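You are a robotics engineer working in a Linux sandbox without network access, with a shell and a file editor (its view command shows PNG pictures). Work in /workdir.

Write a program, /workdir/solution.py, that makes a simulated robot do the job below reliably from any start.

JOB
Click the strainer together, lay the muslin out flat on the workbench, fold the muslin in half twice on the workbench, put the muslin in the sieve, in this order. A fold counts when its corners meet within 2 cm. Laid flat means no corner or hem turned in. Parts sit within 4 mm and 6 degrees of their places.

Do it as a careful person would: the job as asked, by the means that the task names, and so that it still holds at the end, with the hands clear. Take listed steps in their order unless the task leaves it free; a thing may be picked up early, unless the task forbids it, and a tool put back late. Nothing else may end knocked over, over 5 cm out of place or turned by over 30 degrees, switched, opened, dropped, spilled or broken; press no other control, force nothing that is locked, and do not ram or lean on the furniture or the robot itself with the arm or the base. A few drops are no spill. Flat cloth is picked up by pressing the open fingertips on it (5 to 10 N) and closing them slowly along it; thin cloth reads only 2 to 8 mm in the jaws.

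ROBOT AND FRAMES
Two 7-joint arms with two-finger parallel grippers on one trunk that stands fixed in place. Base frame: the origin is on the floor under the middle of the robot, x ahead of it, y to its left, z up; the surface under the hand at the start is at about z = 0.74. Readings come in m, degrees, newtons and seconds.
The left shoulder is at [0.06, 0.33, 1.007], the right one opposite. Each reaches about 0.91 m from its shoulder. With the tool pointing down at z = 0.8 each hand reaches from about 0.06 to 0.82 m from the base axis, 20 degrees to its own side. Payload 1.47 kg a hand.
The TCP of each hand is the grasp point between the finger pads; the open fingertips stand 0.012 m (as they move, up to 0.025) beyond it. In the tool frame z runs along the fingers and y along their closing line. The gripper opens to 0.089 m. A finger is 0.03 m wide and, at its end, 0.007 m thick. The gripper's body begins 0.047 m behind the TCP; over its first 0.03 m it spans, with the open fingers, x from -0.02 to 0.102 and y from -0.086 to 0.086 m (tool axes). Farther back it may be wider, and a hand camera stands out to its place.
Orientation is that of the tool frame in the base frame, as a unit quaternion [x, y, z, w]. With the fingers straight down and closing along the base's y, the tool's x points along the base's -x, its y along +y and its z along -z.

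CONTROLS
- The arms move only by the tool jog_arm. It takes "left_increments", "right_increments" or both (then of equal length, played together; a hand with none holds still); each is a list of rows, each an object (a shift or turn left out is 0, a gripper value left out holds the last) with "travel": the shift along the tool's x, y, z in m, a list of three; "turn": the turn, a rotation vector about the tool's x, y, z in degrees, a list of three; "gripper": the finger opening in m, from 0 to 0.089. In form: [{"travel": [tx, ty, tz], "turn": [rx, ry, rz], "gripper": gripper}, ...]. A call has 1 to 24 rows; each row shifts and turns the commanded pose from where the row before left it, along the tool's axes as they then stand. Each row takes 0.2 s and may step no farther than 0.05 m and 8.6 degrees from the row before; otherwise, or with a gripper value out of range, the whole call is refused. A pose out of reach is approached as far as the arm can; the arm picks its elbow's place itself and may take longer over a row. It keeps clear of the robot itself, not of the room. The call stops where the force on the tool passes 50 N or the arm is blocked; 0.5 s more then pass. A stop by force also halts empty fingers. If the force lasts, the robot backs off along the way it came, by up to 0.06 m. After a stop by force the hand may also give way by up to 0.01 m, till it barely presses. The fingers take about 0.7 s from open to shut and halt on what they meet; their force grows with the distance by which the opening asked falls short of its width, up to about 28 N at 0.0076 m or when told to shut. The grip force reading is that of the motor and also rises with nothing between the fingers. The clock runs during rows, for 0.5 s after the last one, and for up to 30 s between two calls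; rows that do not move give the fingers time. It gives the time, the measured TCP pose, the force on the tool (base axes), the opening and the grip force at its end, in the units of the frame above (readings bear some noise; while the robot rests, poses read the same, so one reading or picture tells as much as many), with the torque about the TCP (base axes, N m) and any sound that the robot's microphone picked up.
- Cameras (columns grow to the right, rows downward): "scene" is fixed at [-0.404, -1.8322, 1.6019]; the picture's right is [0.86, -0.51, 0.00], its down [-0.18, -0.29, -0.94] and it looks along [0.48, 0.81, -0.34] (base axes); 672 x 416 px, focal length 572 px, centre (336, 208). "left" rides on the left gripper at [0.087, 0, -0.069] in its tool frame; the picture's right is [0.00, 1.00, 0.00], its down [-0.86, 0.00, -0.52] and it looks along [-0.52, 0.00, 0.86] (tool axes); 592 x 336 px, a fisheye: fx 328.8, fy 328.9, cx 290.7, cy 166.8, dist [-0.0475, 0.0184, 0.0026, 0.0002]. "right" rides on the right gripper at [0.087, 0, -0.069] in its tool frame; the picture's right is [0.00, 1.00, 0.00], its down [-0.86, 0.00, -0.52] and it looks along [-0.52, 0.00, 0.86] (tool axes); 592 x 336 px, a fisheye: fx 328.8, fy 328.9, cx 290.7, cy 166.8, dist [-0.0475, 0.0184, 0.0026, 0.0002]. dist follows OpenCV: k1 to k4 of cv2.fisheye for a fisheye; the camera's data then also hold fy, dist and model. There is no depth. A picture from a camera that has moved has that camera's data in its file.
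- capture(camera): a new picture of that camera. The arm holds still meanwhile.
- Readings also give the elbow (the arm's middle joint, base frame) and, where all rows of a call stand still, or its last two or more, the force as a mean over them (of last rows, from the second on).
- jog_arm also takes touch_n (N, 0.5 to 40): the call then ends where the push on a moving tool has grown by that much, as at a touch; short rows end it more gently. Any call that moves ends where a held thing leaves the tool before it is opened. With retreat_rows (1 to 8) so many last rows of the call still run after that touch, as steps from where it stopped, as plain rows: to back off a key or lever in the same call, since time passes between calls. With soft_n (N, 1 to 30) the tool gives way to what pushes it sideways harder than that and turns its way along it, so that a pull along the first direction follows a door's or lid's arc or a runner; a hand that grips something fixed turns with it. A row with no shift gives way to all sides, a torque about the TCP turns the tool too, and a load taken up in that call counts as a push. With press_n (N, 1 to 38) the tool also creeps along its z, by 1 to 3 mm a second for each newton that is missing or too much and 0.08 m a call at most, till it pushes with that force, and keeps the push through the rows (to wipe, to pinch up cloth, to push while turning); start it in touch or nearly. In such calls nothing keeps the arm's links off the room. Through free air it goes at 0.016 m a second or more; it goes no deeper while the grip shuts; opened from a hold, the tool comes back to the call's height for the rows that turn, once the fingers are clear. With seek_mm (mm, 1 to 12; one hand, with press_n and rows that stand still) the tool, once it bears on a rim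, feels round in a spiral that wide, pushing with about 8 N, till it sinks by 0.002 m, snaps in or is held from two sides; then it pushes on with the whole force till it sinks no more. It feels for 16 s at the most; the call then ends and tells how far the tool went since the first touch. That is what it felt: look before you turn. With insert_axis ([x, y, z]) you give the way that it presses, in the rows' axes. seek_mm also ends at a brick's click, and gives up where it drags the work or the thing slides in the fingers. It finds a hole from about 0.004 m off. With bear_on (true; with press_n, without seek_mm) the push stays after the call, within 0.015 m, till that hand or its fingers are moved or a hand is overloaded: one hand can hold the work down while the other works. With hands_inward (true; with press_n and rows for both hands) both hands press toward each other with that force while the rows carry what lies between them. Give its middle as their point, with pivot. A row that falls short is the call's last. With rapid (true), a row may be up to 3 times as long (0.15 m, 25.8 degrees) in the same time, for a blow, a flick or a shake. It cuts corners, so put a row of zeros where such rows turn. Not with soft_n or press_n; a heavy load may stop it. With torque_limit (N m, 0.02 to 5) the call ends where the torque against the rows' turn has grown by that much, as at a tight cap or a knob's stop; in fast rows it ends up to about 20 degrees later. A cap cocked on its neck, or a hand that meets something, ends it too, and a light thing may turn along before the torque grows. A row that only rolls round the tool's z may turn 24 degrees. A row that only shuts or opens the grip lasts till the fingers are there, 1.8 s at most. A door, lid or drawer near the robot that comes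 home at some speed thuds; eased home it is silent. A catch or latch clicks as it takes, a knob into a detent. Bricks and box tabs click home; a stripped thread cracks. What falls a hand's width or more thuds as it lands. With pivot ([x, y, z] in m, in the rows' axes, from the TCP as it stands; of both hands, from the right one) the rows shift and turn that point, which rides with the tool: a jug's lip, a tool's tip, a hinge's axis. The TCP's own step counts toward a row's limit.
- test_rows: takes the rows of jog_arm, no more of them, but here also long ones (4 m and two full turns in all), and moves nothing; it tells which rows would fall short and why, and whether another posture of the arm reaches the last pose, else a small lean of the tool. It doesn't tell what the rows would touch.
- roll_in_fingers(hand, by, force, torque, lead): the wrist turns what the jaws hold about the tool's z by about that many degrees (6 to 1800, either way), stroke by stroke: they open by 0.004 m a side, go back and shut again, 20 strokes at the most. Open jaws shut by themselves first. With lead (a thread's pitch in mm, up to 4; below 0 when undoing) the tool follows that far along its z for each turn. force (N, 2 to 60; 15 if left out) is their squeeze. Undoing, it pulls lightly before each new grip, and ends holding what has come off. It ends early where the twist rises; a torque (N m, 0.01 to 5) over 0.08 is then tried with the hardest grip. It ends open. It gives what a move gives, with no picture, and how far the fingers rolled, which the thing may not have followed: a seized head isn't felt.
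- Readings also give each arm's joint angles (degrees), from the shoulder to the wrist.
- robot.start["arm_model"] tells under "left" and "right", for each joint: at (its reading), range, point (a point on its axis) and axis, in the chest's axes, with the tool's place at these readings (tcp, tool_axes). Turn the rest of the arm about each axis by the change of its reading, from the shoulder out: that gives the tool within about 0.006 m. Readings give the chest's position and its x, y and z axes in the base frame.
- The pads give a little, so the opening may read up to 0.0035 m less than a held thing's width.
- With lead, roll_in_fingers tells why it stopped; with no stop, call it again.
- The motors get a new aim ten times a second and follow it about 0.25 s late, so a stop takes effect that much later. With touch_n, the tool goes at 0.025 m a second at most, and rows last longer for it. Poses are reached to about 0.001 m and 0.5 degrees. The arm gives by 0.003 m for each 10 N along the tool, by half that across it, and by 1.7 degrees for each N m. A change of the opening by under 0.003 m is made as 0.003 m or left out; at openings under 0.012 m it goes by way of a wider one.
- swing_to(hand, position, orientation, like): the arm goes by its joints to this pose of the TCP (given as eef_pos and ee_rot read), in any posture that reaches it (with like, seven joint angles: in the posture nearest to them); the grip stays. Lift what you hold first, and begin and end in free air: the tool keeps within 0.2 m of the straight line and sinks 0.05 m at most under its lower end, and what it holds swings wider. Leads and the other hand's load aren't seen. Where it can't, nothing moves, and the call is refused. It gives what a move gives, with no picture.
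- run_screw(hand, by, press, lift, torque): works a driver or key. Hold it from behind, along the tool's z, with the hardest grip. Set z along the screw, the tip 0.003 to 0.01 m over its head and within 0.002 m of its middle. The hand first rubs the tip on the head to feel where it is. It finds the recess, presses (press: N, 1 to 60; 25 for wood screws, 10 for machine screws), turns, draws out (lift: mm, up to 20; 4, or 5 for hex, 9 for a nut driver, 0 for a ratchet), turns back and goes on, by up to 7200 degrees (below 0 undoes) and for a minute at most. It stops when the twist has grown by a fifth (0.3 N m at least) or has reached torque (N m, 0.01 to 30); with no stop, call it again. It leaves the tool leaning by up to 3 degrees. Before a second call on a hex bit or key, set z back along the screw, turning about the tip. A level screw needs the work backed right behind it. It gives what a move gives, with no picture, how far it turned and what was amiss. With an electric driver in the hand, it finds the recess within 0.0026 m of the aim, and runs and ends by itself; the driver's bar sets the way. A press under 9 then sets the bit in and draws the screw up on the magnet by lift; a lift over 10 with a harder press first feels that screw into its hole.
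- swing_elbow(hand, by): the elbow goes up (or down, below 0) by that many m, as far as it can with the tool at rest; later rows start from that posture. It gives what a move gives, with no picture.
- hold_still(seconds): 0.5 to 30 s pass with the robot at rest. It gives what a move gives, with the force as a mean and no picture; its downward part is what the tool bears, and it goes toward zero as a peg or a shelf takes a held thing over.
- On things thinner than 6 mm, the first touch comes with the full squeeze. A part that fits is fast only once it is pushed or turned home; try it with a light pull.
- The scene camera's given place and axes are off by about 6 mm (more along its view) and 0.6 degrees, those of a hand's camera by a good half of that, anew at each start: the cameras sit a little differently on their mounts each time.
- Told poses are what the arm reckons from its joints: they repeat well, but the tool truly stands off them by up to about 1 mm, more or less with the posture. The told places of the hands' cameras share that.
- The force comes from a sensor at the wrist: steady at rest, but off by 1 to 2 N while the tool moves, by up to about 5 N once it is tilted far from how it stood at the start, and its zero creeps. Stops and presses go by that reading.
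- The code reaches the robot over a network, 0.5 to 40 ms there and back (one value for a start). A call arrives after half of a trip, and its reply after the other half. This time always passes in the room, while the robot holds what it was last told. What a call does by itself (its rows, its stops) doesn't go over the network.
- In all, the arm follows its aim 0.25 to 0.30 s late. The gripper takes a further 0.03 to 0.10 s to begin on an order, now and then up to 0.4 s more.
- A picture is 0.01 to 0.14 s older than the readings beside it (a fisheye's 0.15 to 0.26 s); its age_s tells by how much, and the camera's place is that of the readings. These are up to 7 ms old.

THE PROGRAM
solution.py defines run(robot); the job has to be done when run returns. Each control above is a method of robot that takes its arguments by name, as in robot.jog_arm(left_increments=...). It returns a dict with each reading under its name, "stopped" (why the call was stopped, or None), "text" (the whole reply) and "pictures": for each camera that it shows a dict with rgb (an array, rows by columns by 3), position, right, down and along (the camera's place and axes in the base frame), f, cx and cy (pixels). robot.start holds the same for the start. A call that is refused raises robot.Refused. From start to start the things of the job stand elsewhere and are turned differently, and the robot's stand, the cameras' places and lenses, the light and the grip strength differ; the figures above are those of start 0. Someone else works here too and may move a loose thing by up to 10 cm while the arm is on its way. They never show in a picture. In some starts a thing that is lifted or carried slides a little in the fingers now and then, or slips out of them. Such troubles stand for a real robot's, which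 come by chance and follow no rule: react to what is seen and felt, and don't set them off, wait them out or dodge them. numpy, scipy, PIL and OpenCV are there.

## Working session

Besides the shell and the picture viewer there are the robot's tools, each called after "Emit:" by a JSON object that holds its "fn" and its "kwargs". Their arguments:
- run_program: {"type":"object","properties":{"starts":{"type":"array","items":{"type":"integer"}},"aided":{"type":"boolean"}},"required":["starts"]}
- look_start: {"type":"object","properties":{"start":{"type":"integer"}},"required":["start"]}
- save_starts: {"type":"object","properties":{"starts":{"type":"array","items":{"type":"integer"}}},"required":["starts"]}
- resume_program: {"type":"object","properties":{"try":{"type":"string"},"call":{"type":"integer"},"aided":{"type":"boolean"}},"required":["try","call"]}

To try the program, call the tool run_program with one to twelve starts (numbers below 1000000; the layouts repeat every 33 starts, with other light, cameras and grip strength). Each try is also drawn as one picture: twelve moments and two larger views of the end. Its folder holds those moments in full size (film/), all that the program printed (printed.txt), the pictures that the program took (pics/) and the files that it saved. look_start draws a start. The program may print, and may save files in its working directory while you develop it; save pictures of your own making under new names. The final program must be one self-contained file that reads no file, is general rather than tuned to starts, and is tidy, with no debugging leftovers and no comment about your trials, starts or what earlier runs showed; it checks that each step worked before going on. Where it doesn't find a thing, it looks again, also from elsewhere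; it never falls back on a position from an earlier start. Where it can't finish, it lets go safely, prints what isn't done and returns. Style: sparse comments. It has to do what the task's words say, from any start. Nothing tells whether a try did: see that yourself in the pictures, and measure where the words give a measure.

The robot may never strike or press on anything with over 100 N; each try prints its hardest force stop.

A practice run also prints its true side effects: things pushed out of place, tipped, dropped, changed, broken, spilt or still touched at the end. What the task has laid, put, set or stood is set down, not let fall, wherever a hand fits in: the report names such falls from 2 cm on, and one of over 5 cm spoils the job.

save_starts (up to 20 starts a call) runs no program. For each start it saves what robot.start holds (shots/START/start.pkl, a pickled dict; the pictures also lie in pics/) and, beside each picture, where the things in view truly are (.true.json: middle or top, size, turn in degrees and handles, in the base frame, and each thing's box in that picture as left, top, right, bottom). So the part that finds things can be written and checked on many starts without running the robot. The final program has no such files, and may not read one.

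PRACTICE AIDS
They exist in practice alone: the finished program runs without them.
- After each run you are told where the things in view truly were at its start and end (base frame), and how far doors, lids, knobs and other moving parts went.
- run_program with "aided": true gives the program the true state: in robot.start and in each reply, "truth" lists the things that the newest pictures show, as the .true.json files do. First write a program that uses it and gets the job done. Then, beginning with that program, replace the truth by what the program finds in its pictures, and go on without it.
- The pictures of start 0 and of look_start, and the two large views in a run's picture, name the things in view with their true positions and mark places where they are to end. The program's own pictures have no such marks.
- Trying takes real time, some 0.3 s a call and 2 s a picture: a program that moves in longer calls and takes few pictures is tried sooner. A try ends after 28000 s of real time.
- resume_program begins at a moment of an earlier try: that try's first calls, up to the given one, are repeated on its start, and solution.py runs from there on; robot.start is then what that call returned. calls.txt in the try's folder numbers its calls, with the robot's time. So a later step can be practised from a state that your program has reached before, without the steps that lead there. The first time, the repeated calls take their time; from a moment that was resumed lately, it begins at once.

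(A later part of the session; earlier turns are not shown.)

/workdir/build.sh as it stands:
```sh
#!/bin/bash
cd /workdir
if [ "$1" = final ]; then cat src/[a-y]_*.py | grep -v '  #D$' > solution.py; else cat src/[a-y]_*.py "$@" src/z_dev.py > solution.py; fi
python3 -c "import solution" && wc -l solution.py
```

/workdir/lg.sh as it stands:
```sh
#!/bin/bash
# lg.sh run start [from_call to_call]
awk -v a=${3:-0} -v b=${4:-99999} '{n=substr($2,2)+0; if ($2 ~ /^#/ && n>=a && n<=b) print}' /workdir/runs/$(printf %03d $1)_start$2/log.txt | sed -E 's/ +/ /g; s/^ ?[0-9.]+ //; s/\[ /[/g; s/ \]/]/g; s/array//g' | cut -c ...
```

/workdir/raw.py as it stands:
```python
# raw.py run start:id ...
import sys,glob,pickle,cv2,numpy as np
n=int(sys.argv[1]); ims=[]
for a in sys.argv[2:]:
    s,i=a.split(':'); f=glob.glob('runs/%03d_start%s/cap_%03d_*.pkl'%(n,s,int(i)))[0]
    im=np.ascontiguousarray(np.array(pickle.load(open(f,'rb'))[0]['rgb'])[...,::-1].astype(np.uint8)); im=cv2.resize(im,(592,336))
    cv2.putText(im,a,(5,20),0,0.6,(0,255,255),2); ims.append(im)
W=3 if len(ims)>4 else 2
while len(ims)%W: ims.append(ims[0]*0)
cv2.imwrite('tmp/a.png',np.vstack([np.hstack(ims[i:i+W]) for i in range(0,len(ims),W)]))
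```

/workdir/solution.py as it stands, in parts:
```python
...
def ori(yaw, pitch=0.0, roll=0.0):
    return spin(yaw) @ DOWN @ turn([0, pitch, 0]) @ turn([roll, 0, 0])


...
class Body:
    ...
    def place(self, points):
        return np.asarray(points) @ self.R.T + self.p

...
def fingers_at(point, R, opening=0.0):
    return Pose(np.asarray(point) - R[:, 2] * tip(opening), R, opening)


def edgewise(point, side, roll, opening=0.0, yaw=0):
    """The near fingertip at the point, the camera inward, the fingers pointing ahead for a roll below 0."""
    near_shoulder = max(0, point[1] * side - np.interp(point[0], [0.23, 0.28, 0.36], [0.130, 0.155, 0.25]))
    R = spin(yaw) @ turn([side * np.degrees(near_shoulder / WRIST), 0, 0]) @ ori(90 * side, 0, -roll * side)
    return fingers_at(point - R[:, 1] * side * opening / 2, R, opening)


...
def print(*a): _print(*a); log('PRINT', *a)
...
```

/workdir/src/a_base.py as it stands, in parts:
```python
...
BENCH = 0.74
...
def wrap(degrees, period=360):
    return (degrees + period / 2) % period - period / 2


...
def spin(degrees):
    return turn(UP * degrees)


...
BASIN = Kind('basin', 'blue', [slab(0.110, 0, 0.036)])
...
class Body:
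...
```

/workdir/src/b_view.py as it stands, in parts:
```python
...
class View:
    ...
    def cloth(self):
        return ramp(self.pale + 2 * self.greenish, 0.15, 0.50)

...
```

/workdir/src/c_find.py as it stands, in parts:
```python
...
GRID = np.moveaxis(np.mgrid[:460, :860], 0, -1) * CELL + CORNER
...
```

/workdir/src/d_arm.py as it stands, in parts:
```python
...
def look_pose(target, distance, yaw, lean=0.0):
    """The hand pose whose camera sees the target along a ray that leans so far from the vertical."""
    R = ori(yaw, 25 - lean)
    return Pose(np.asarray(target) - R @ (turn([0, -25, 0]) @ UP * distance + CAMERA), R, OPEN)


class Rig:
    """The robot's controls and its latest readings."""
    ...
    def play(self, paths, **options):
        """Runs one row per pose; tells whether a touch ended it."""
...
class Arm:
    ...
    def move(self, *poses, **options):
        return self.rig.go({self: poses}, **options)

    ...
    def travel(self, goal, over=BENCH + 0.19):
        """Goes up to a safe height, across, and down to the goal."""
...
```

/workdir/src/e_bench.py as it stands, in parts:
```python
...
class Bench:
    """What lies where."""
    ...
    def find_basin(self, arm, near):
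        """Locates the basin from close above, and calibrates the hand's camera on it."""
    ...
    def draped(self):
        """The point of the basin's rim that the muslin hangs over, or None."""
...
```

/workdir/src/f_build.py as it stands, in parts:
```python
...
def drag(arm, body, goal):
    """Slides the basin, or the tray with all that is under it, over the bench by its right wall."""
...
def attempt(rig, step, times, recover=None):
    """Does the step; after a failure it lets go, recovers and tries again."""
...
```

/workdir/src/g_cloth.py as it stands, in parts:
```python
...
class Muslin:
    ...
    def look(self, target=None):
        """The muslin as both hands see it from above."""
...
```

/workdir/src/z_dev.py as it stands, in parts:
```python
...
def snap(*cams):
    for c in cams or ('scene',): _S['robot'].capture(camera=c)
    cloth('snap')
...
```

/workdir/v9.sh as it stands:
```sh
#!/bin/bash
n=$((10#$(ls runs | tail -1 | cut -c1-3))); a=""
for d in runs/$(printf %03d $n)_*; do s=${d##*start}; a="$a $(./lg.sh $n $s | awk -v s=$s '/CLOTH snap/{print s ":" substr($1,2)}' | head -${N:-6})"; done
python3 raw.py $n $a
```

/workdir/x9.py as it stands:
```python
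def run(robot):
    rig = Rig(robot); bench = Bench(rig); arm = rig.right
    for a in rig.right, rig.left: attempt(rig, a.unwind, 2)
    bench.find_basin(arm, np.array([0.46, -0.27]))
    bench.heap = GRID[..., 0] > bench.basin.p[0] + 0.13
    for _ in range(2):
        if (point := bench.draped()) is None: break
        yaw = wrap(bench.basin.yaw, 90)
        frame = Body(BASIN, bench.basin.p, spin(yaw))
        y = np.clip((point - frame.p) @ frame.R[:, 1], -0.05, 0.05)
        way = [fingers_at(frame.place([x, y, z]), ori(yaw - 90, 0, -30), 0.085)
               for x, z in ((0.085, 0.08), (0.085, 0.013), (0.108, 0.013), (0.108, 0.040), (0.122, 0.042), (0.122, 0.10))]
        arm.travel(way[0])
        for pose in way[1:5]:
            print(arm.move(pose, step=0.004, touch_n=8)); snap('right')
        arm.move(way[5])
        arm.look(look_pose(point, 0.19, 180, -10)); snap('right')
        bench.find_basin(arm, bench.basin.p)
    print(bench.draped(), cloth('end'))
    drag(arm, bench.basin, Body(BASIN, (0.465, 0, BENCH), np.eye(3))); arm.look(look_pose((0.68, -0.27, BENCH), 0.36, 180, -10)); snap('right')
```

```bash
cd /workdir && python3 - <<'E'
s=open('x9.py').read()
s=s.replace("fingers_at(frame.place([x, y, z]), ori(yaw - 90, 0, -30), 0.085)","fingers_at(frame.place([x, y, z]) + ori(yaw - 90, 0, -30)[:, 1] * 0.0425, ori(yaw - 90, 0, -30), 0.085)")
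open('x9.py','w').write(s)
E
./build.sh x9.py; python3 - <<'E'
import solution as S, numpy as np
R=S.ori(-90,0,-30); print(R.round(2))
print(S.edgewise(np.array([0.5,-0.1,0.75]),-1,-30,0.085))
print(S.fingers_at(np.array([0.5,-0.1,0.75])+R[:,1]*0.0425,R,0.085))
E
```

```text
1947 solution.py
[[-0.    0.87  0.5 ]
 [ 1.    0.    0.  ]
 [ 0.    0.5  -0.87]]
Pose(p=array([ 0.53 , -0.1  ,  0.783]), R=array([[-0.   ,  0.866,  0.5  ],
       [ 1.   ,  0.   ,  0.   ],
       [ 0.   ,  0.5  , -0.866]]), opening=0.085)
Pose(p=array([ 0.53 , -0.1  ,  0.783]), R=array([[-0.   ,  0.866,  0.5  ],
       [ 1.   ,  0.   ,  0.   ],
       [ 0.   ,  0.5  , -0.866]]), opening=0.085)
```

```bash
cd /workdir && cat x9.py && grep -n "0.0425" solution.py && ls runs | tail -3
```

```text
def run(robot):
    rig = Rig(robot); bench = Bench(rig); arm = rig.right
    for a in rig.right, rig.left: attempt(rig, a.unwind, 2)
    bench.find_basin(arm, np.array([0.46, -0.27]))
    bench.heap = GRID[..., 0] > bench.basin.p[0] + 0.13
    for _ in range(2):
        if (point := bench.draped()) is None: break
        yaw = wrap(bench.basin.yaw, 90)
        frame = Body(BASIN, bench.basin.p, spin(yaw))
        y = np.clip((point - frame.p) @ frame.R[:, 1], -0.05, 0.05)
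        way = [fingers_at(frame.place([x, y, z]) + ori(yaw - 90, 0, -30)[:, 1] * 0.0425, ori(yaw - 90, 0, -30), 0.085)
               for x, z in ((0.085, 0.08), (0.085, 0.013), (0.108, 0.013), (0.108, 0.040), (0.122, 0.042), (0.122, 0.10))]
        arm.travel(way[0])
        for pose in way[1:5]:
            print(arm.move(pose, step=0.004, touch_n=8)); snap('right')
        arm.move(way[5])
        arm.look(look_pose(point, 0.19, 180, -10)); snap('right')
        bench.find_basin(arm, bench.basin.p)
    print(bench.draped(), cloth('end'))
    drag(arm, bench.basin, Body(BASIN, (0.465, 0, BENCH), np.eye(3))); arm.look(look_pose((0.68, -0.27, BENCH), 0.36, 180, -10)); snap('right')
1888:        way = [fingers_at(frame.place([x, y, z]) + ori(yaw - 90, 0, -30)[:, 1] * 0.0425, ori(yaw - 90, 0, -30), 0.085)
076_start184
077_start168
077_start184
```

Emit:
{"fn": "run_program", "kwargs": {"starts": [168,184], "aided": true}}

```text
start 168: the program ran to its end; ended at 109 s after 79 calls; force stops 0; side effects: none; picture: runs/078_start168/film.png
truly, at the start (base frame, m): catch basin middle [0.479, -0.273, 0.758], turned -87.0 degrees; mesh tray middle [0.651, 0.402, 0.773], turned 78.0 degrees; drain plug middle [0.355, 0.357, 0.757], turned -61.0 degrees; stand leg middle [0.456, 0.464, 0.79], turned 0.0 degrees; stand leg middle [0.359, 0.22, 0.781], turned 165.0 degrees; stand leg middle [0.51, 0.236, 0.79], turned 153.0 degrees; stand leg middle [0.356, 0.44, 0.751], turned -93.0 degrees; muslin middle [0.71, -0.287, 0.761], its own corners [[0.803, -0.225, 0.741], [0.767, -0.337, 0.741], [0.716, -0.436, 0.758], [0.587, -0.213, 0.766]], 34% lying open; workbench top [0.73, 0.3, 0.74], turned -90.0 degrees; sieve top [0.651, 0.402, 0.767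], turned 78.0 degrees; strainer board middle [0.576, 0.352, 0.751], turned -94.0 degrees
truly, at the end (base frame, m): catch basin middle [0.465, 0.0, 0.758], turned -90.0 degrees; mesh tray middle [0.651, 0.402, 0.773], turned 78.0 degrees; drain plug middle [0.355, 0.357, 0.757], turned -61.0 degrees; stand leg middle [0.456, 0.464, 0.79], turned 0.0 degrees; stand leg middle [0.359, 0.22, 0.781], turned 165.0 degrees; stand leg middle [0.51, 0.236, 0.79], turned 153.0 degrees; stand leg middle [0.356, 0.44, 0.751], turned -93.0 degrees; muslin middle [0.69, -0.248, 0.755], its own corners [[0.803, -0.224, 0.741], [0.782, -0.333, 0.741], [0.57, -0.401, 0.759], [0.585, -0.081, 0.758]], 52% lying open; workbench top [0.73, 0.3, 0.74], turned -90.0 degrees; sieve top [0.651, 0.402, 0.767], turned 78.0 degrees; strainer board middle [0.576, 0.352, 0.751], turned -94.0 degrees
False
False
False
False
False
False
False
False
None [[ 0.803 -0.225  0.741]
 [ 0.767 -0.337  0.741]
 [ 0.698 -0.436  0.766]
 [ 0.604 -0.211  0.776]]

start 184: the program ran to its end; ended at 108 s after 79 calls; force stops 0; side effects: none; picture: runs/078_start184/film.png
truly, at the start (base frame, m): catch basin middle [0.48, -0.321, 0.758], turned -89.0 degrees; mesh tray middle [0.645, 0.272, 0.773], turned -98.0 degrees; drain plug middle [0.361, 0.417, 0.757], turned -50.0 degrees; stand leg middle [0.444, 0.417, 0.79], turned -126.0 degrees; stand leg middle [0.453, 0.331, 0.79], turned 116.0 degrees; stand leg middle [0.442, 0.167, 0.781], turned -161.0 degrees; stand leg middle [0.4, 0.255, 0.79], turned -88.0 degrees; muslin middle [0.711, -0.337, 0.761], its own corners [[0.803, -0.274, 0.741], [0.767, -0.387, 0.741], [0.716, -0.485, 0.761], [0.59, -0.268, 0.756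]], 33% lying open; workbench top [0.73, 0.25, 0.74], turned -90.0 degrees; sieve top [0.645, 0.272, 0.767], turned -98.0 degrees; strainer board middle [0.562, 0.322, 0.751], turned -93.0 degrees
truly, at the end (base frame, m): catch basin middle [0.467, 0.0, 0.758], turned -90.0 degrees; mesh tray middle [0.645, 0.272, 0.773], turned -98.0 degrees; drain plug middle [0.361, 0.417, 0.757], turned -50.0 degrees; stand leg middle [0.444, 0.417, 0.79], turned -126.0 degrees; stand leg middle [0.453, 0.331, 0.79], turned 116.0 degrees; stand leg middle [0.442, 0.167, 0.781], turned -161.0 degrees; stand leg middle [0.4, 0.255, 0.79], turned -88.0 degrees; muslin middle [0.676, -0.252, 0.755], its own corners [[0.803, -0.274, 0.741], [0.777, -0.376, 0.741], [0.5, -0.36, 0.741], [0.61, -0.062, 0.767]], 56% lying open; workbench top [0.73, 0.25, 0.74], turned -90.0 degrees; sieve top [0.645, 0.272, 0.767], turned -98.0 degrees; strainer board middle [0.562, 0.322, 0.751], turned -93.0 degrees; strainer leaflet middle [0.899, -0.042, 0.873], turned -90.0 degrees
False
False
False
False
False
False
False
False
None [[ 0.803 -0.275  0.741]
 [ 0.767 -0.387  0.741]
 [ 0.721 -0.488  0.746]
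 [ 0.637 -0.273  0.774]]
```

```bash
cd /workdir && ./v9.sh; ./lg.sh 78 168 | grep -E 'CLOTH|draped' | cut -c1-170; ./lg.sh 78 184 | grep -E 'CLOTH|draped' | cut -c1-170
```

```text
#14 draped 3989 93
#17 CLOTH snap [[803, -225, 741], [767, -337, 741], [716, -436, 758], [587, -213, 766]] top 0.802 open 0.34 sides [118 113 258 218]
#19 CLOTH snap [[803, -225, 741], [767, -337, 741], [716, -436, 758], [588, -214, 766]] top 0.802 open 0.34 sides [118 113 256 217]
#21 CLOTH snap [[803, -225, 741], [767, -337, 741], [716, -436, 758], [592, -211, 780]] top 0.802 open 0.33 sides [118 113 258 215]
#23 CLOTH snap [[803, -225, 741], [767, -337, 741], [717, -437, 754], [602, -211, 776]] top 0.802 open 0.32 sides [118 113 255 205]
#28 CLOTH snap [[803, -225, 741], [767, -337, 741], [717, -437, 754], [602, -211, 776]] top 0.802 open 0.32 sides [118 113 255 205]
#40 draped 4416 63
#43 CLOTH snap [[803, -225, 741], [767, -337, 741], [717, -437, 754], [602, -211, 776]] top 0.802 open 0.32 sides [118 113 255 205]
#45 CLOTH snap [[803, -225, 741], [767, -337, 741], [717, -438, 753], [603, -212, 776]] top 0.802 open 0.32 sides [118 113 254 203]
#47 CLOTH snap [[803, -225, 741], [767, -337, 741], [717, -438, 753], [604, -211, 776]] top 0.802 open 0.32 sides [118 113 255 203]
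#49 CLOTH snap [[803, -225, 741], [767, -337, 741], [715, -436, 759], [604, -211, 776]] top 0.802 open 0.32 sides [118 113 251 203]
#54 CLOTH snap [[803, -225, 741], [767, -337, 741], [698, -436, 766], [604, -211, 776]] top 0.81 open 0.32 sides [118 123 244 203]
#66 draped 4480 0
#66 CLOTH end [[803, -225, 741], [767, -337, 741], [698, -436, 766], [604, -211, 776]] top 0.81 open 0.32 sides [118 123 244 203]
#79 CLOTH snap [[803, -224, 741], [782, -333, 741], [570, -401, 759], [585, -81, 758]] top 0.802 open 0.52 sides [111 223 320 261]
#14 draped 4000 450
#17 CLOTH snap [[803, -274, 741], [767, -387, 741], [716, -485, 761], [590, -268, 756]] top 0.802 open 0.33 sides [119 112 251 214]
#19 CLOTH snap [[803, -274, 741], [767, -387, 741], [716, -485, 761], [592, -267, 757]] top 0.802 open 0.33 sides [119 112 251 212]
#21 CLOTH snap [[803, -274, 741], [767, -387, 741], [716, -485, 761], [598, -266, 773]] top 0.802 open 0.32 sides [119 112 249 208]
#23 CLOTH snap [[803, -274, 741], [767, -387, 741], [718, -487, 758], [618, -271, 770]] top 0.802 open 0.31 sides [119 113 238 187]
#28 CLOTH snap [[803, -274, 741], [767, -387, 741], [718, -487, 756], [614, -272, 772]] top 0.802 open 0.31 sides [119 112 239 192]
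#40 draped 4672 46
#43 CLOTH snap [[803, -274, 741], [767, -387, 741], [718, -487, 756], [614, -272, 772]] top 0.802 open 0.31 sides [119 112 239 192]
#45 CLOTH snap [[803, -274, 741], [767, -387, 741], [719, -487, 754], [616, -272, 773]] top 0.802 open 0.31 sides [119 112 239 190]
#47 CLOTH snap [[803, -274, 741], [767, -387, 741], [719, -487, 754], [621, -272, 776]] top 0.802 open 0.3 sides [119 112 237 185]
#49 CLOTH snap [[803, -274, 741], [767, -387, 741], [721, -488, 747], [638, -272, 774]] top 0.801 open 0.27 sides [119 111 233 168]
#54 CLOTH snap [[803, -275, 741], [767, -387, 741], [721, -488, 746], [637, -273, 774]] top 0.801 open 0.27 sides [118 111 233 169]
#66 draped 5408 13
#66 CLOTH end [[803, -275, 741], [767, -387, 741], [721, -488, 746], [637, -273, 774]] top 0.801 open 0.27 sides [118 111 233 169]
#79 CLOTH snap [[803, -274, 741], [777, -376, 741], [500, -360, 741], [610, -62, 767]] top 0.794 open 0.56 sides [105 277 319 288]
```

View /workdir/tmp/a.png

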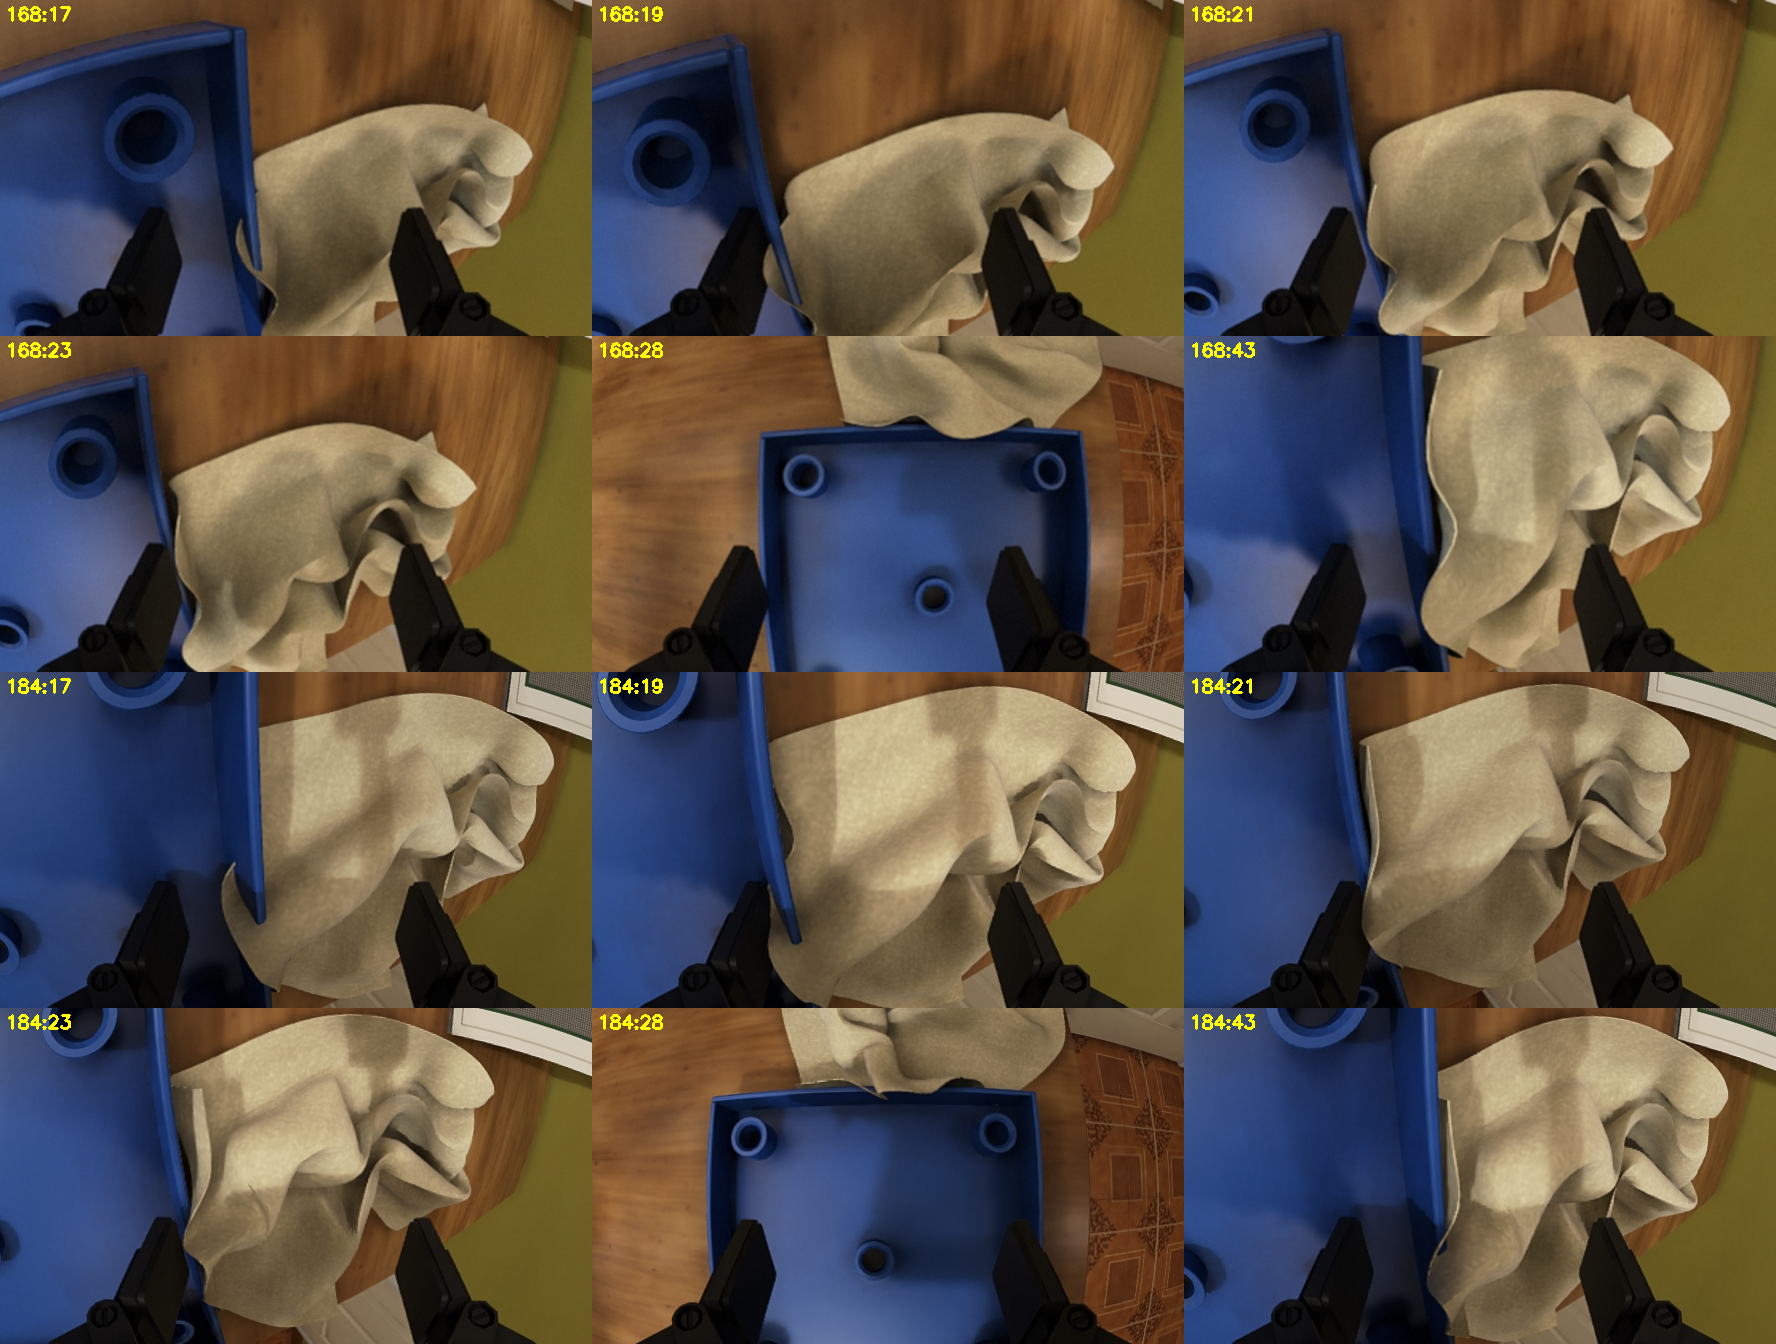

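```bash
cd /workdir && python3 raw.py 78 168:54 168:66 168:79 184:54 184:66 184:79
```

```text
(no output)
```

View /workdir/tmp/a.png

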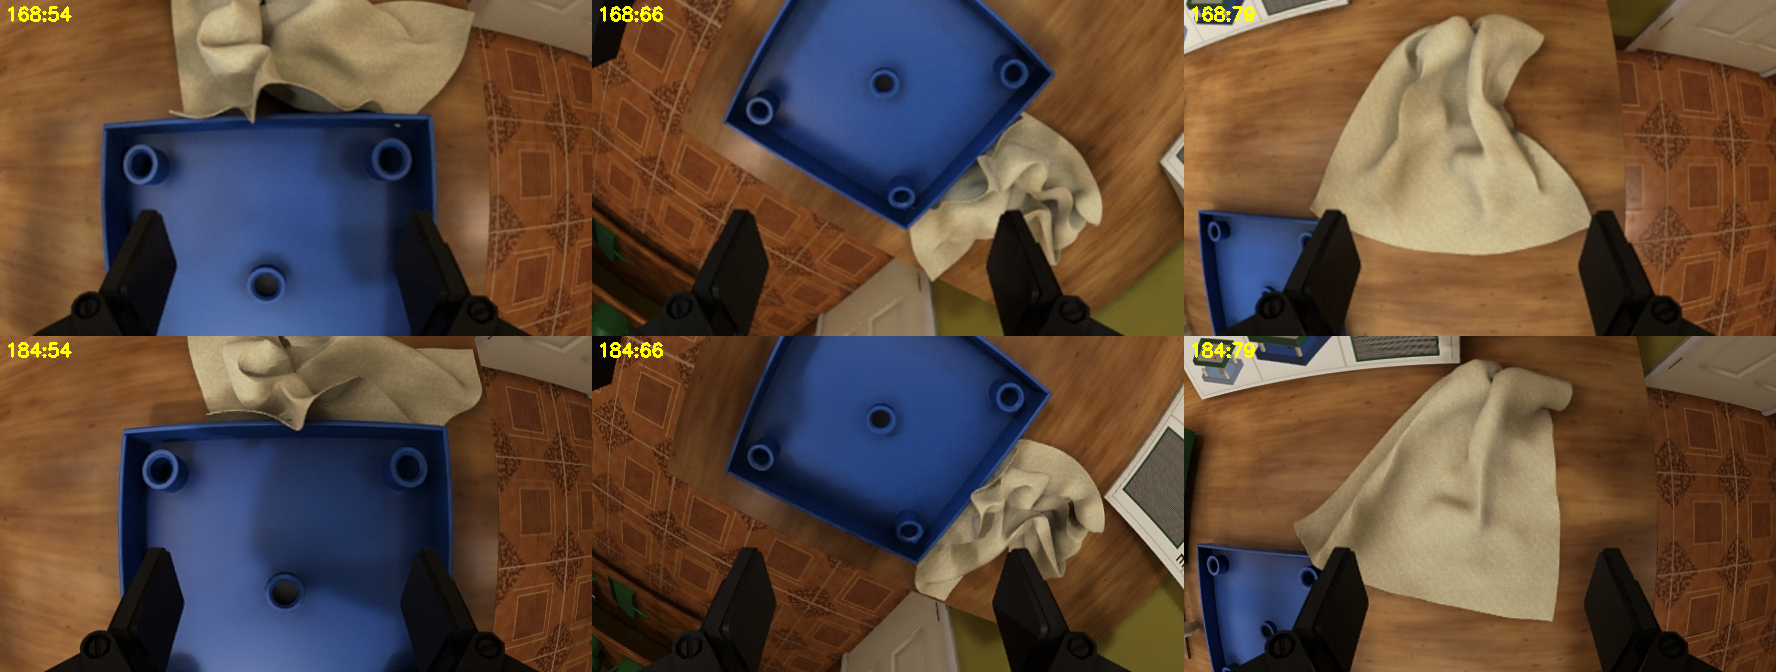

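```bash
cd /workdir && cat > x9.py <<'E'
def run(robot):
    rig = Rig(robot); bench = Bench(rig); arm = rig.right
    for a in rig.right, rig.left: attempt(rig, a.unwind, 2)
    bench.find_basin(arm, np.array([0.46, -0.27]))
    bench.heap = GRID[..., 0] > bench.basin.p[0] + 0.13
    for _ in range(2):
        if (point := bench.draped()) is None: break
        yaw = wrap(bench.basin.yaw, 90)
        frame = Body(BASIN, bench.basin.p, spin(yaw))
        y = np.clip((point - frame.p) @ frame.R[:, 1], -0.05, 0.05)
        R = ori(yaw - 90, 0, -33)
        def at(x, z, opening=0.085): return fingers_at(frame.place([x, y, z]) + R[:, 1] * opening / 2, R, opening)
        arm.travel(at(0.085, 0.08))
        arm.move(at(0.085, 0.015), at(0.107, 0.015), at(0.107, 0.037), step=0.004, touch_n=8); snap('right')
        rig.play({arm: [at(0.109, 0.038, o) for o in np.r_[np.linspace(0.085, 0, 12), 0, 0]]}); snap('right')
        print(y, arm.opening)
        arm.move(at(0.125, 0.07, 0), step=0.008); snap('right')
        arm.move(at(0.135, 0.06, 0), at(0.135, 0.04, 0), step=0.008)
        rig.play({arm: [at(0.135, 0.04, 0.03)] * 4}); snap('right')
        arm.move(at(0.10, 0.05, 0.03), at(0.10, 0.1, 0.03), step=0.01)
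        arm.look(look_pose(point, 0.19, 180, -10)); snap('right')
        bench.find_basin(arm, bench.basin.p)
    print(bench.draped(), cloth('end'))
    drag(arm, bench.basin, Body(BASIN, (0.465, 0, BENCH), np.eye(3))); arm.look(look_pose((0.68, -0.27, BENCH), 0.36, 180, -10)); snap('right')
E
./build.sh x9.py
```

```text
1951 solution.py
```

Emit:
{"fn": "run_program", "kwargs": {"starts": [168,184], "aided": true}}

```text
start 168: the program ran to its end; ended at 121 s after 83 calls; force stops 0; side effects: none; picture: runs/079_start168/film.png
truly, at the start (base frame, m): catch basin middle [0.479, -0.273, 0.758], turned -87.0 degrees; mesh tray middle [0.651, 0.402, 0.773], turned 78.0 degrees; drain plug middle [0.355, 0.357, 0.757], turned -61.0 degrees; stand leg middle [0.456, 0.464, 0.79], turned 0.0 degrees; stand leg middle [0.359, 0.22, 0.781], turned 165.0 degrees; stand leg middle [0.51, 0.236, 0.79], turned 153.0 degrees; stand leg middle [0.356, 0.44, 0.751], turned -93.0 degrees; muslin middle [0.71, -0.287, 0.761], its own corners [[0.803, -0.225, 0.741], [0.767, -0.337, 0.741], [0.716, -0.436, 0.758], [0.587, -0.213, 0.766]], 34% lying open; workbench top [0.73, 0.3, 0.74], turned -90.0 degrees; sieve top [0.651, 0.402, 0.767], turned 78.0 degrees; strainer board middle [0.576, 0.352, 0.751], turned -94.0 degrees
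truly, at the end (base frame, m): catch basin middle [0.464, 0.001, 0.758], turned -90.0 degrees; mesh tray middle [0.651, 0.402, 0.773], turned 78.0 degrees; drain plug middle [0.355, 0.357, 0.757], turned -61.0 degrees; stand leg middle [0.456, 0.464, 0.79], turned 0.0 degrees; stand leg middle [0.359, 0.22, 0.781], turned 165.0 degrees; stand leg middle [0.51, 0.236, 0.79], turned 153.0 degrees; stand leg middle [0.356, 0.44, 0.751], turned -93.0 degrees; muslin middle [0.711, -0.287, 0.76], its own corners [[0.803, -0.225, 0.741], [0.767, -0.337, 0.741], [0.71, -0.436, 0.763], [0.57, -0.229, 0.753]], 33% lying open; workbench top [0.73, 0.3, 0.74], turned -90.0 degrees; sieve top [0.651, 0.402, 0.767], turned 78.0 degrees; strainer board middle [0.576, 0.352, 0.751], turned -94.0 degrees
0.034229166666666734 0.0
-0.016081673306772785 0.0016
None [[ 0.803 -0.225  0.741]
 [ 0.767 -0.337  0.741]
 [ 0.711 -0.436  0.763]
 [ 0.603 -0.217  0.773]]

start 184: the program ran to its end; ended at 82 s after 55 calls; force stops 0; side effects: none; picture: runs/079_start184/film.png
truly, at the start (base frame, m): catch basin middle [0.48, -0.321, 0.758], turned -89.0 degrees; mesh tray middle [0.645, 0.272, 0.773], turned -98.0 degrees; drain plug middle [0.361, 0.417, 0.757], turned -50.0 degrees; stand leg middle [0.444, 0.417, 0.79], turned -126.0 degrees; stand leg middle [0.453, 0.331, 0.79], turned 116.0 degrees; stand leg middle [0.442, 0.167, 0.781], turned -161.0 degrees; stand leg middle [0.4, 0.255, 0.79], turned -88.0 degrees; muslin middle [0.711, -0.337, 0.761], its own corners [[0.803, -0.274, 0.741], [0.767, -0.387, 0.741], [0.716, -0.485, 0.761], [0.59, -0.268, 0.756]], 33% lying open; workbench top [0.73, 0.25, 0.74], turned -90.0 degrees; sieve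 top [0.645, 0.272, 0.767], turned -98.0 degrees; strainer board middle [0.562, 0.322, 0.751], turned -93.0 degrees
truly, at the end (base frame, m): catch basin middle [0.467, 0.001, 0.758], turned -90.0 degrees; mesh tray middle [0.645, 0.272, 0.773], turned -98.0 degrees; drain plug middle [0.361, 0.417, 0.757], turned -50.0 degrees; stand leg middle [0.444, 0.417, 0.79], turned -126.0 degrees; stand leg middle [0.453, 0.331, 0.79], turned 116.0 degrees; stand leg middle [0.442, 0.167, 0.781], turned -161.0 degrees; stand leg middle [0.4, 0.255, 0.79], turned -88.0 degrees; muslin middle [0.679, -0.264, 0.755], its own corners [[0.801, -0.272, 0.741], [0.78, -0.376, 0.741], [0.511, -0.38, 0.741], [0.601, -0.077, 0.749]], 54% lying open; workbench top [0.73, 0.25, 0.74], turned -90.0 degrees; sieve top [0.645, 0.272, 0.767], turned -98.0 degrees; strainer board middle [0.562, 0.322, 0.751], turned -93.0 degrees; strainer leaflet middle [0.899, -0.042, 0.873], turned -90.0 degrees
-0.007617256637168103 0.0024
None [[ 0.803 -0.274  0.741]
 [ 0.767 -0.387  0.741]
 [ 0.719 -0.487  0.755]
 [ 0.622 -0.29   0.77 ]]
```

```bash
cd /workdir && N=12 ./v9.sh; ./lg.sh 79 168 | grep -E 'CLOTH|draped' | cut -c1-100; ./lg.sh 79 184 | grep -E 'CLOTH|draped' | cut -c1-100
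```

```text
#14 draped 3985 96
#18 CLOTH snap [[803, -225, 741], [767, -337, 741], [716, -436, 758], [588, -211, 777]] top 0.802 op
#20 CLOTH snap [[803, -225, 741], [767, -337, 741], [717, -437, 756], [599, -210, 776]] top 0.802 op
#22 CLOTH snap [[803, -225, 741], [767, -337, 741], [717, -437, 756], [599, -210, 776]] top 0.802 op
#25 CLOTH snap [[803, -225, 741], [767, -337, 741], [717, -437, 756], [599, -210, 776]] top 0.802 op
#30 CLOTH snap [[803, -225, 741], [767, -337, 741], [717, -437, 756], [601, -205, 775]] top 0.802 op
#42 draped 4337 251
#46 CLOTH snap [[803, -225, 741], [767, -337, 741], [717, -437, 755], [603, -205, 771]] top 0.802 op
#48 CLOTH snap [[803, -225, 741], [767, -337, 741], [717, -438, 752], [601, -204, 775]] top 0.802 op
#50 CLOTH snap [[803, -225, 741], [767, -337, 741], [712, -436, 762], [593, -210, 791]] top 0.82 ope
#53 CLOTH snap [[803, -225, 741], [767, -337, 741], [711, -436, 763], [600, -212, 772]] top 0.802 op
#58 CLOTH snap [[803, -225, 741], [767, -337, 741], [711, -436, 763], [603, -217, 773]] top 0.802 op
#70 draped 4356 0
#70 CLOTH end [[803, -225, 741], [767, -337, 741], [711, -436, 763], [603, -217, 773]] top 0.802 ope
#83 CLOTH snap [[803, -225, 741], [767, -337, 741], [710, -436, 763], [570, -229, 753]] top 0.802 op
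#14 draped 4000 452
#18 CLOTH snap [[803, -274, 741], [767, -387, 741], [716, -485, 761], [593, -265, 771]] top 0.802 op
#20 CLOTH snap [[803, -274, 741], [767, -387, 741], [721, -488, 749], [601, -270, 781]] top 0.802 op
#22 CLOTH snap [[803, -274, 741], [767, -387, 741], [719, -487, 755], [610, -286, 771]] top 0.814 op
#25 CLOTH snap [[803, -274, 741], [767, -387, 741], [719, -487, 755], [622, -292, 771]] top 0.802 op
#30 CLOTH snap [[803, -274, 741], [767, -387, 741], [719, -487, 755], [622, -290, 770]] top 0.802 op
#42 draped 4752 0
#42 draped 4752 0
#42 CLOTH end [[803, -274, 741], [767, -387, 741], [719, -487, 755], [622, -290, 770]] top 0.802 ope
#55 CLOTH snap [[801, -272, 741], [780, -376, 741], [511, -380, 741], [601, -77, 749]] top 0.795 ope
```

View /workdir/tmp/a.png

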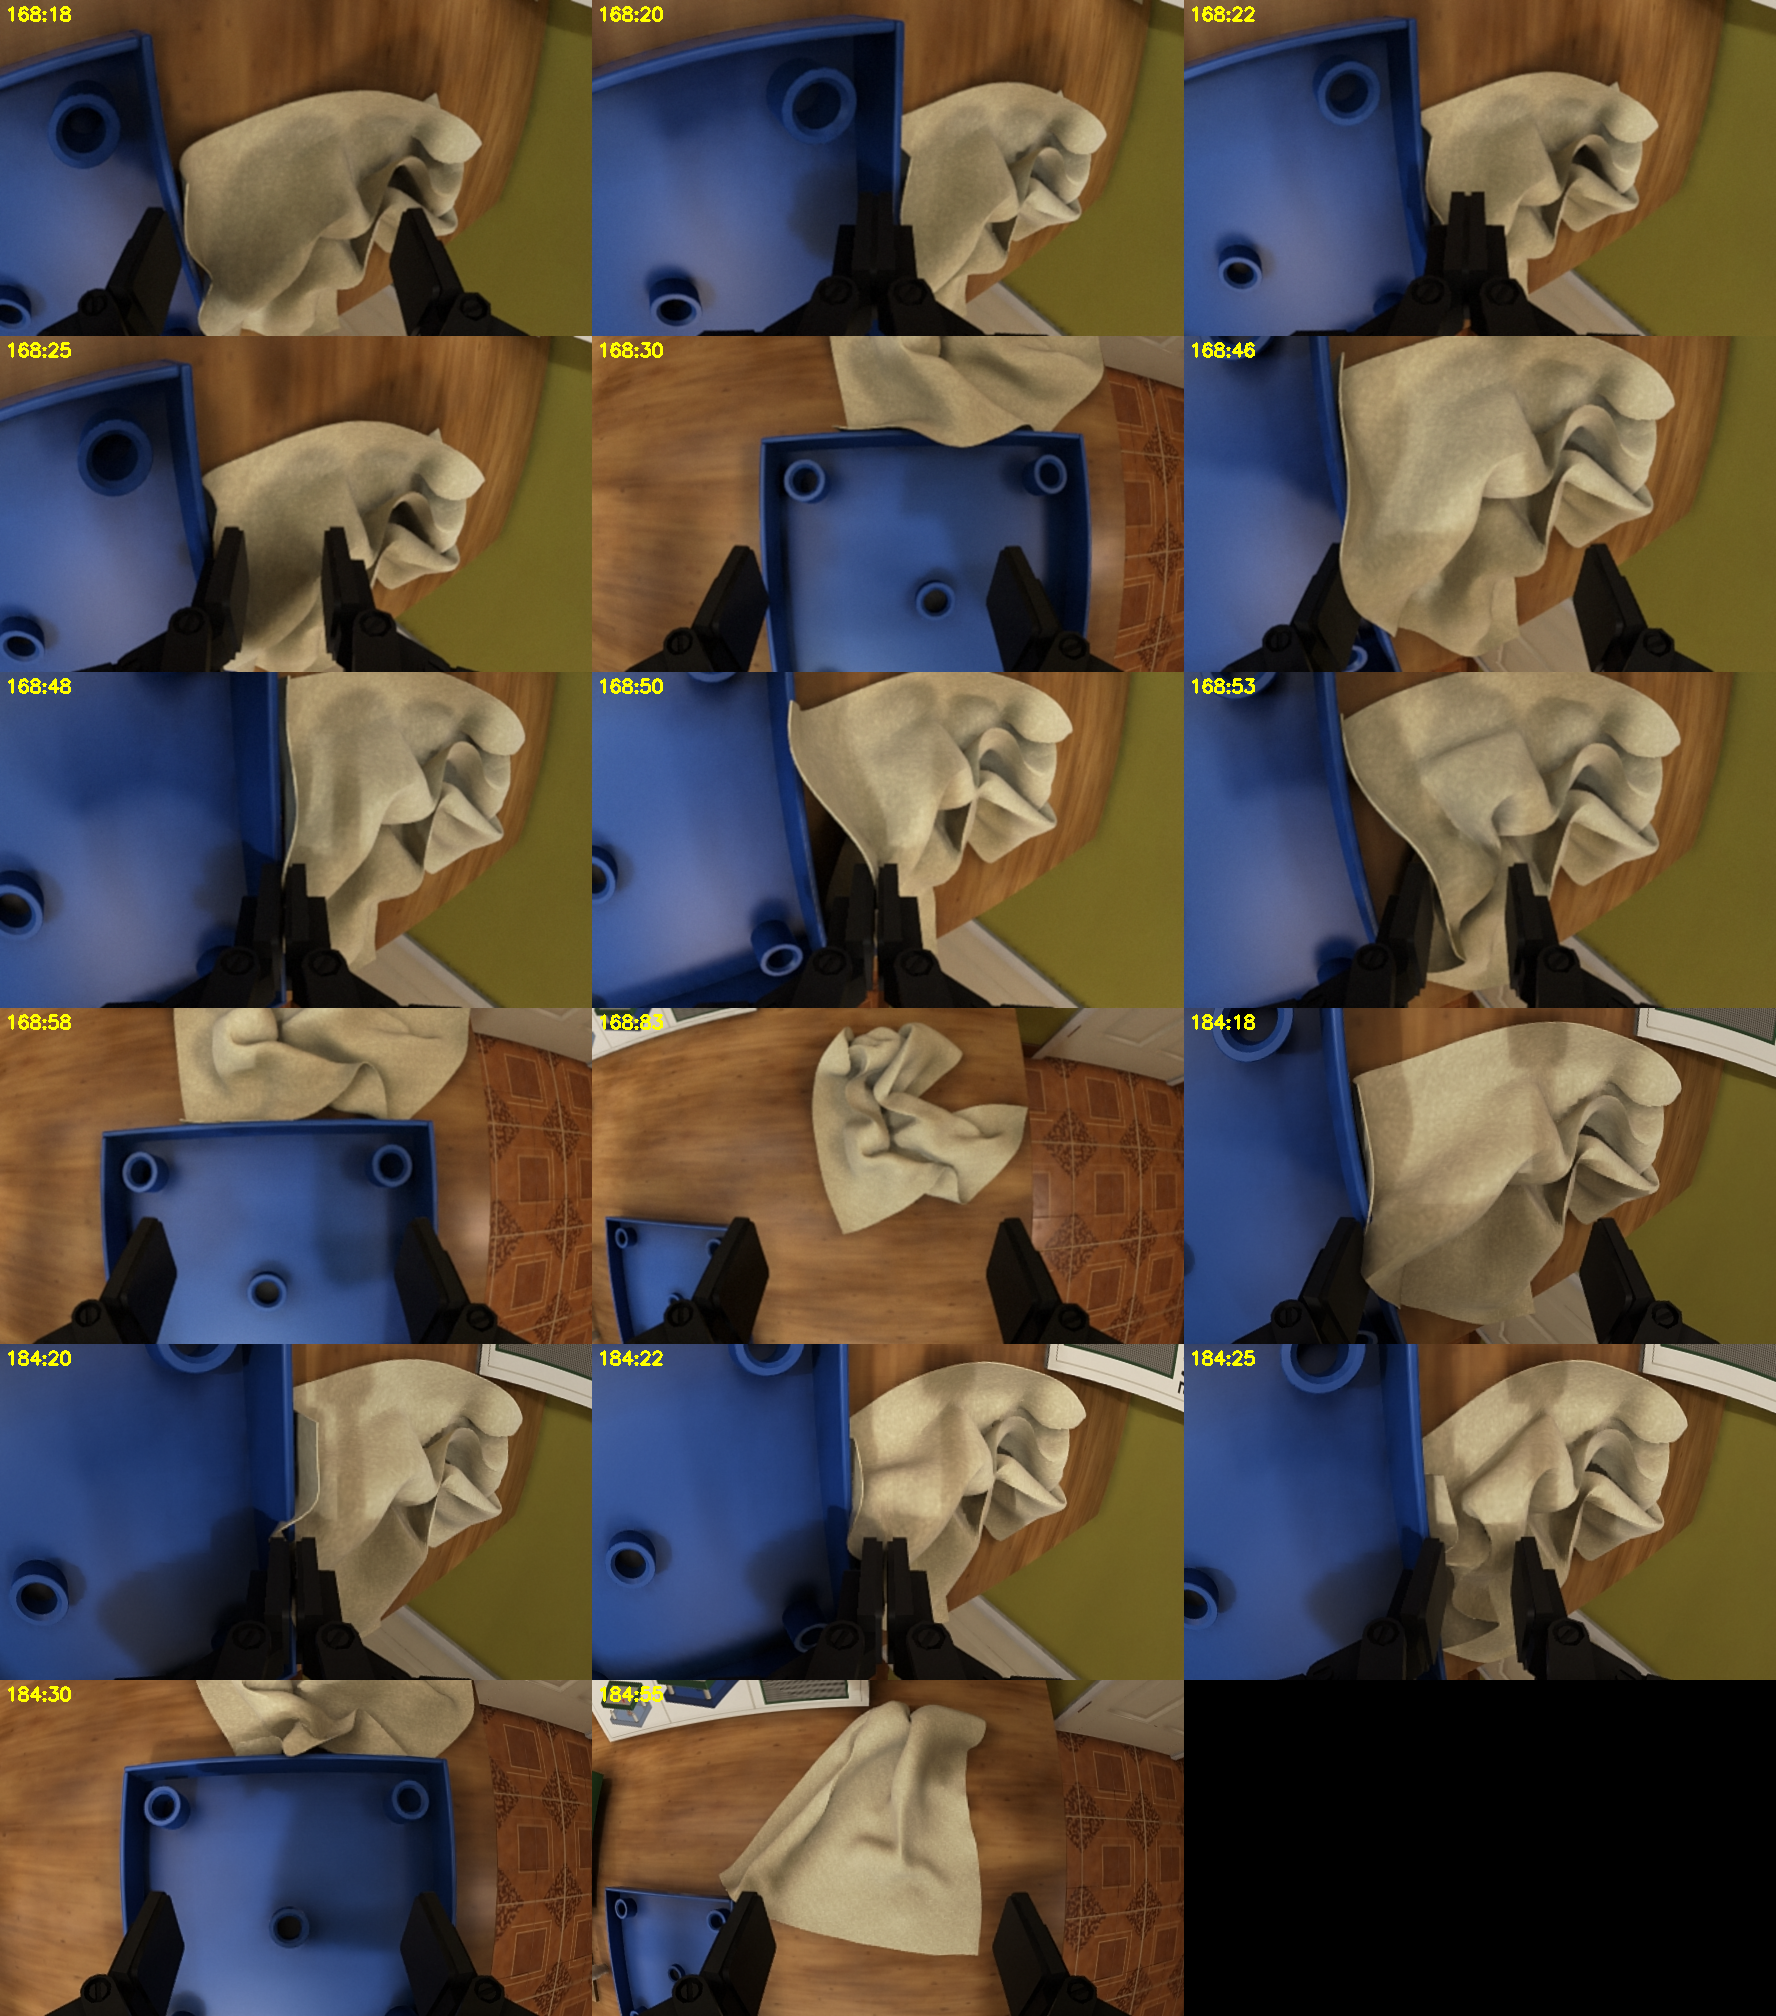

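```bash
cd /workdir && python3 - <<'E'
s=open('x9.py').read()
s=s.replace("arm.move(at(0.10, 0.05, 0.03), at(0.10, 0.1, 0.03), step=0.01)","arm.move(at(0.105, 0.09, 0.03), step=0.01)")
s=s.replace("    drag(arm, bench.basin, Body(BASIN, (0.465","    back = Body(BASIN, bench.basin.p - [0.045, 0, 0], np.eye(3)); drag(arm, bench.basin, back); arm.look(look_pose(back.p + [0.13, 0, 0], 0.25, 180, -5)); snap('right')\n    drag(arm, back, Body(BASIN, (0.465")
s=s.replace("touch_n=8); snap('right')","touch_n=8)").replace("0, 0]]}); snap('right')","0, 0]]})").replace("* 4}); snap('right')","* 4})")
open('x9.py','w').write(s)
E
./build.sh x9.py
```

```text
1952 solution.py
```

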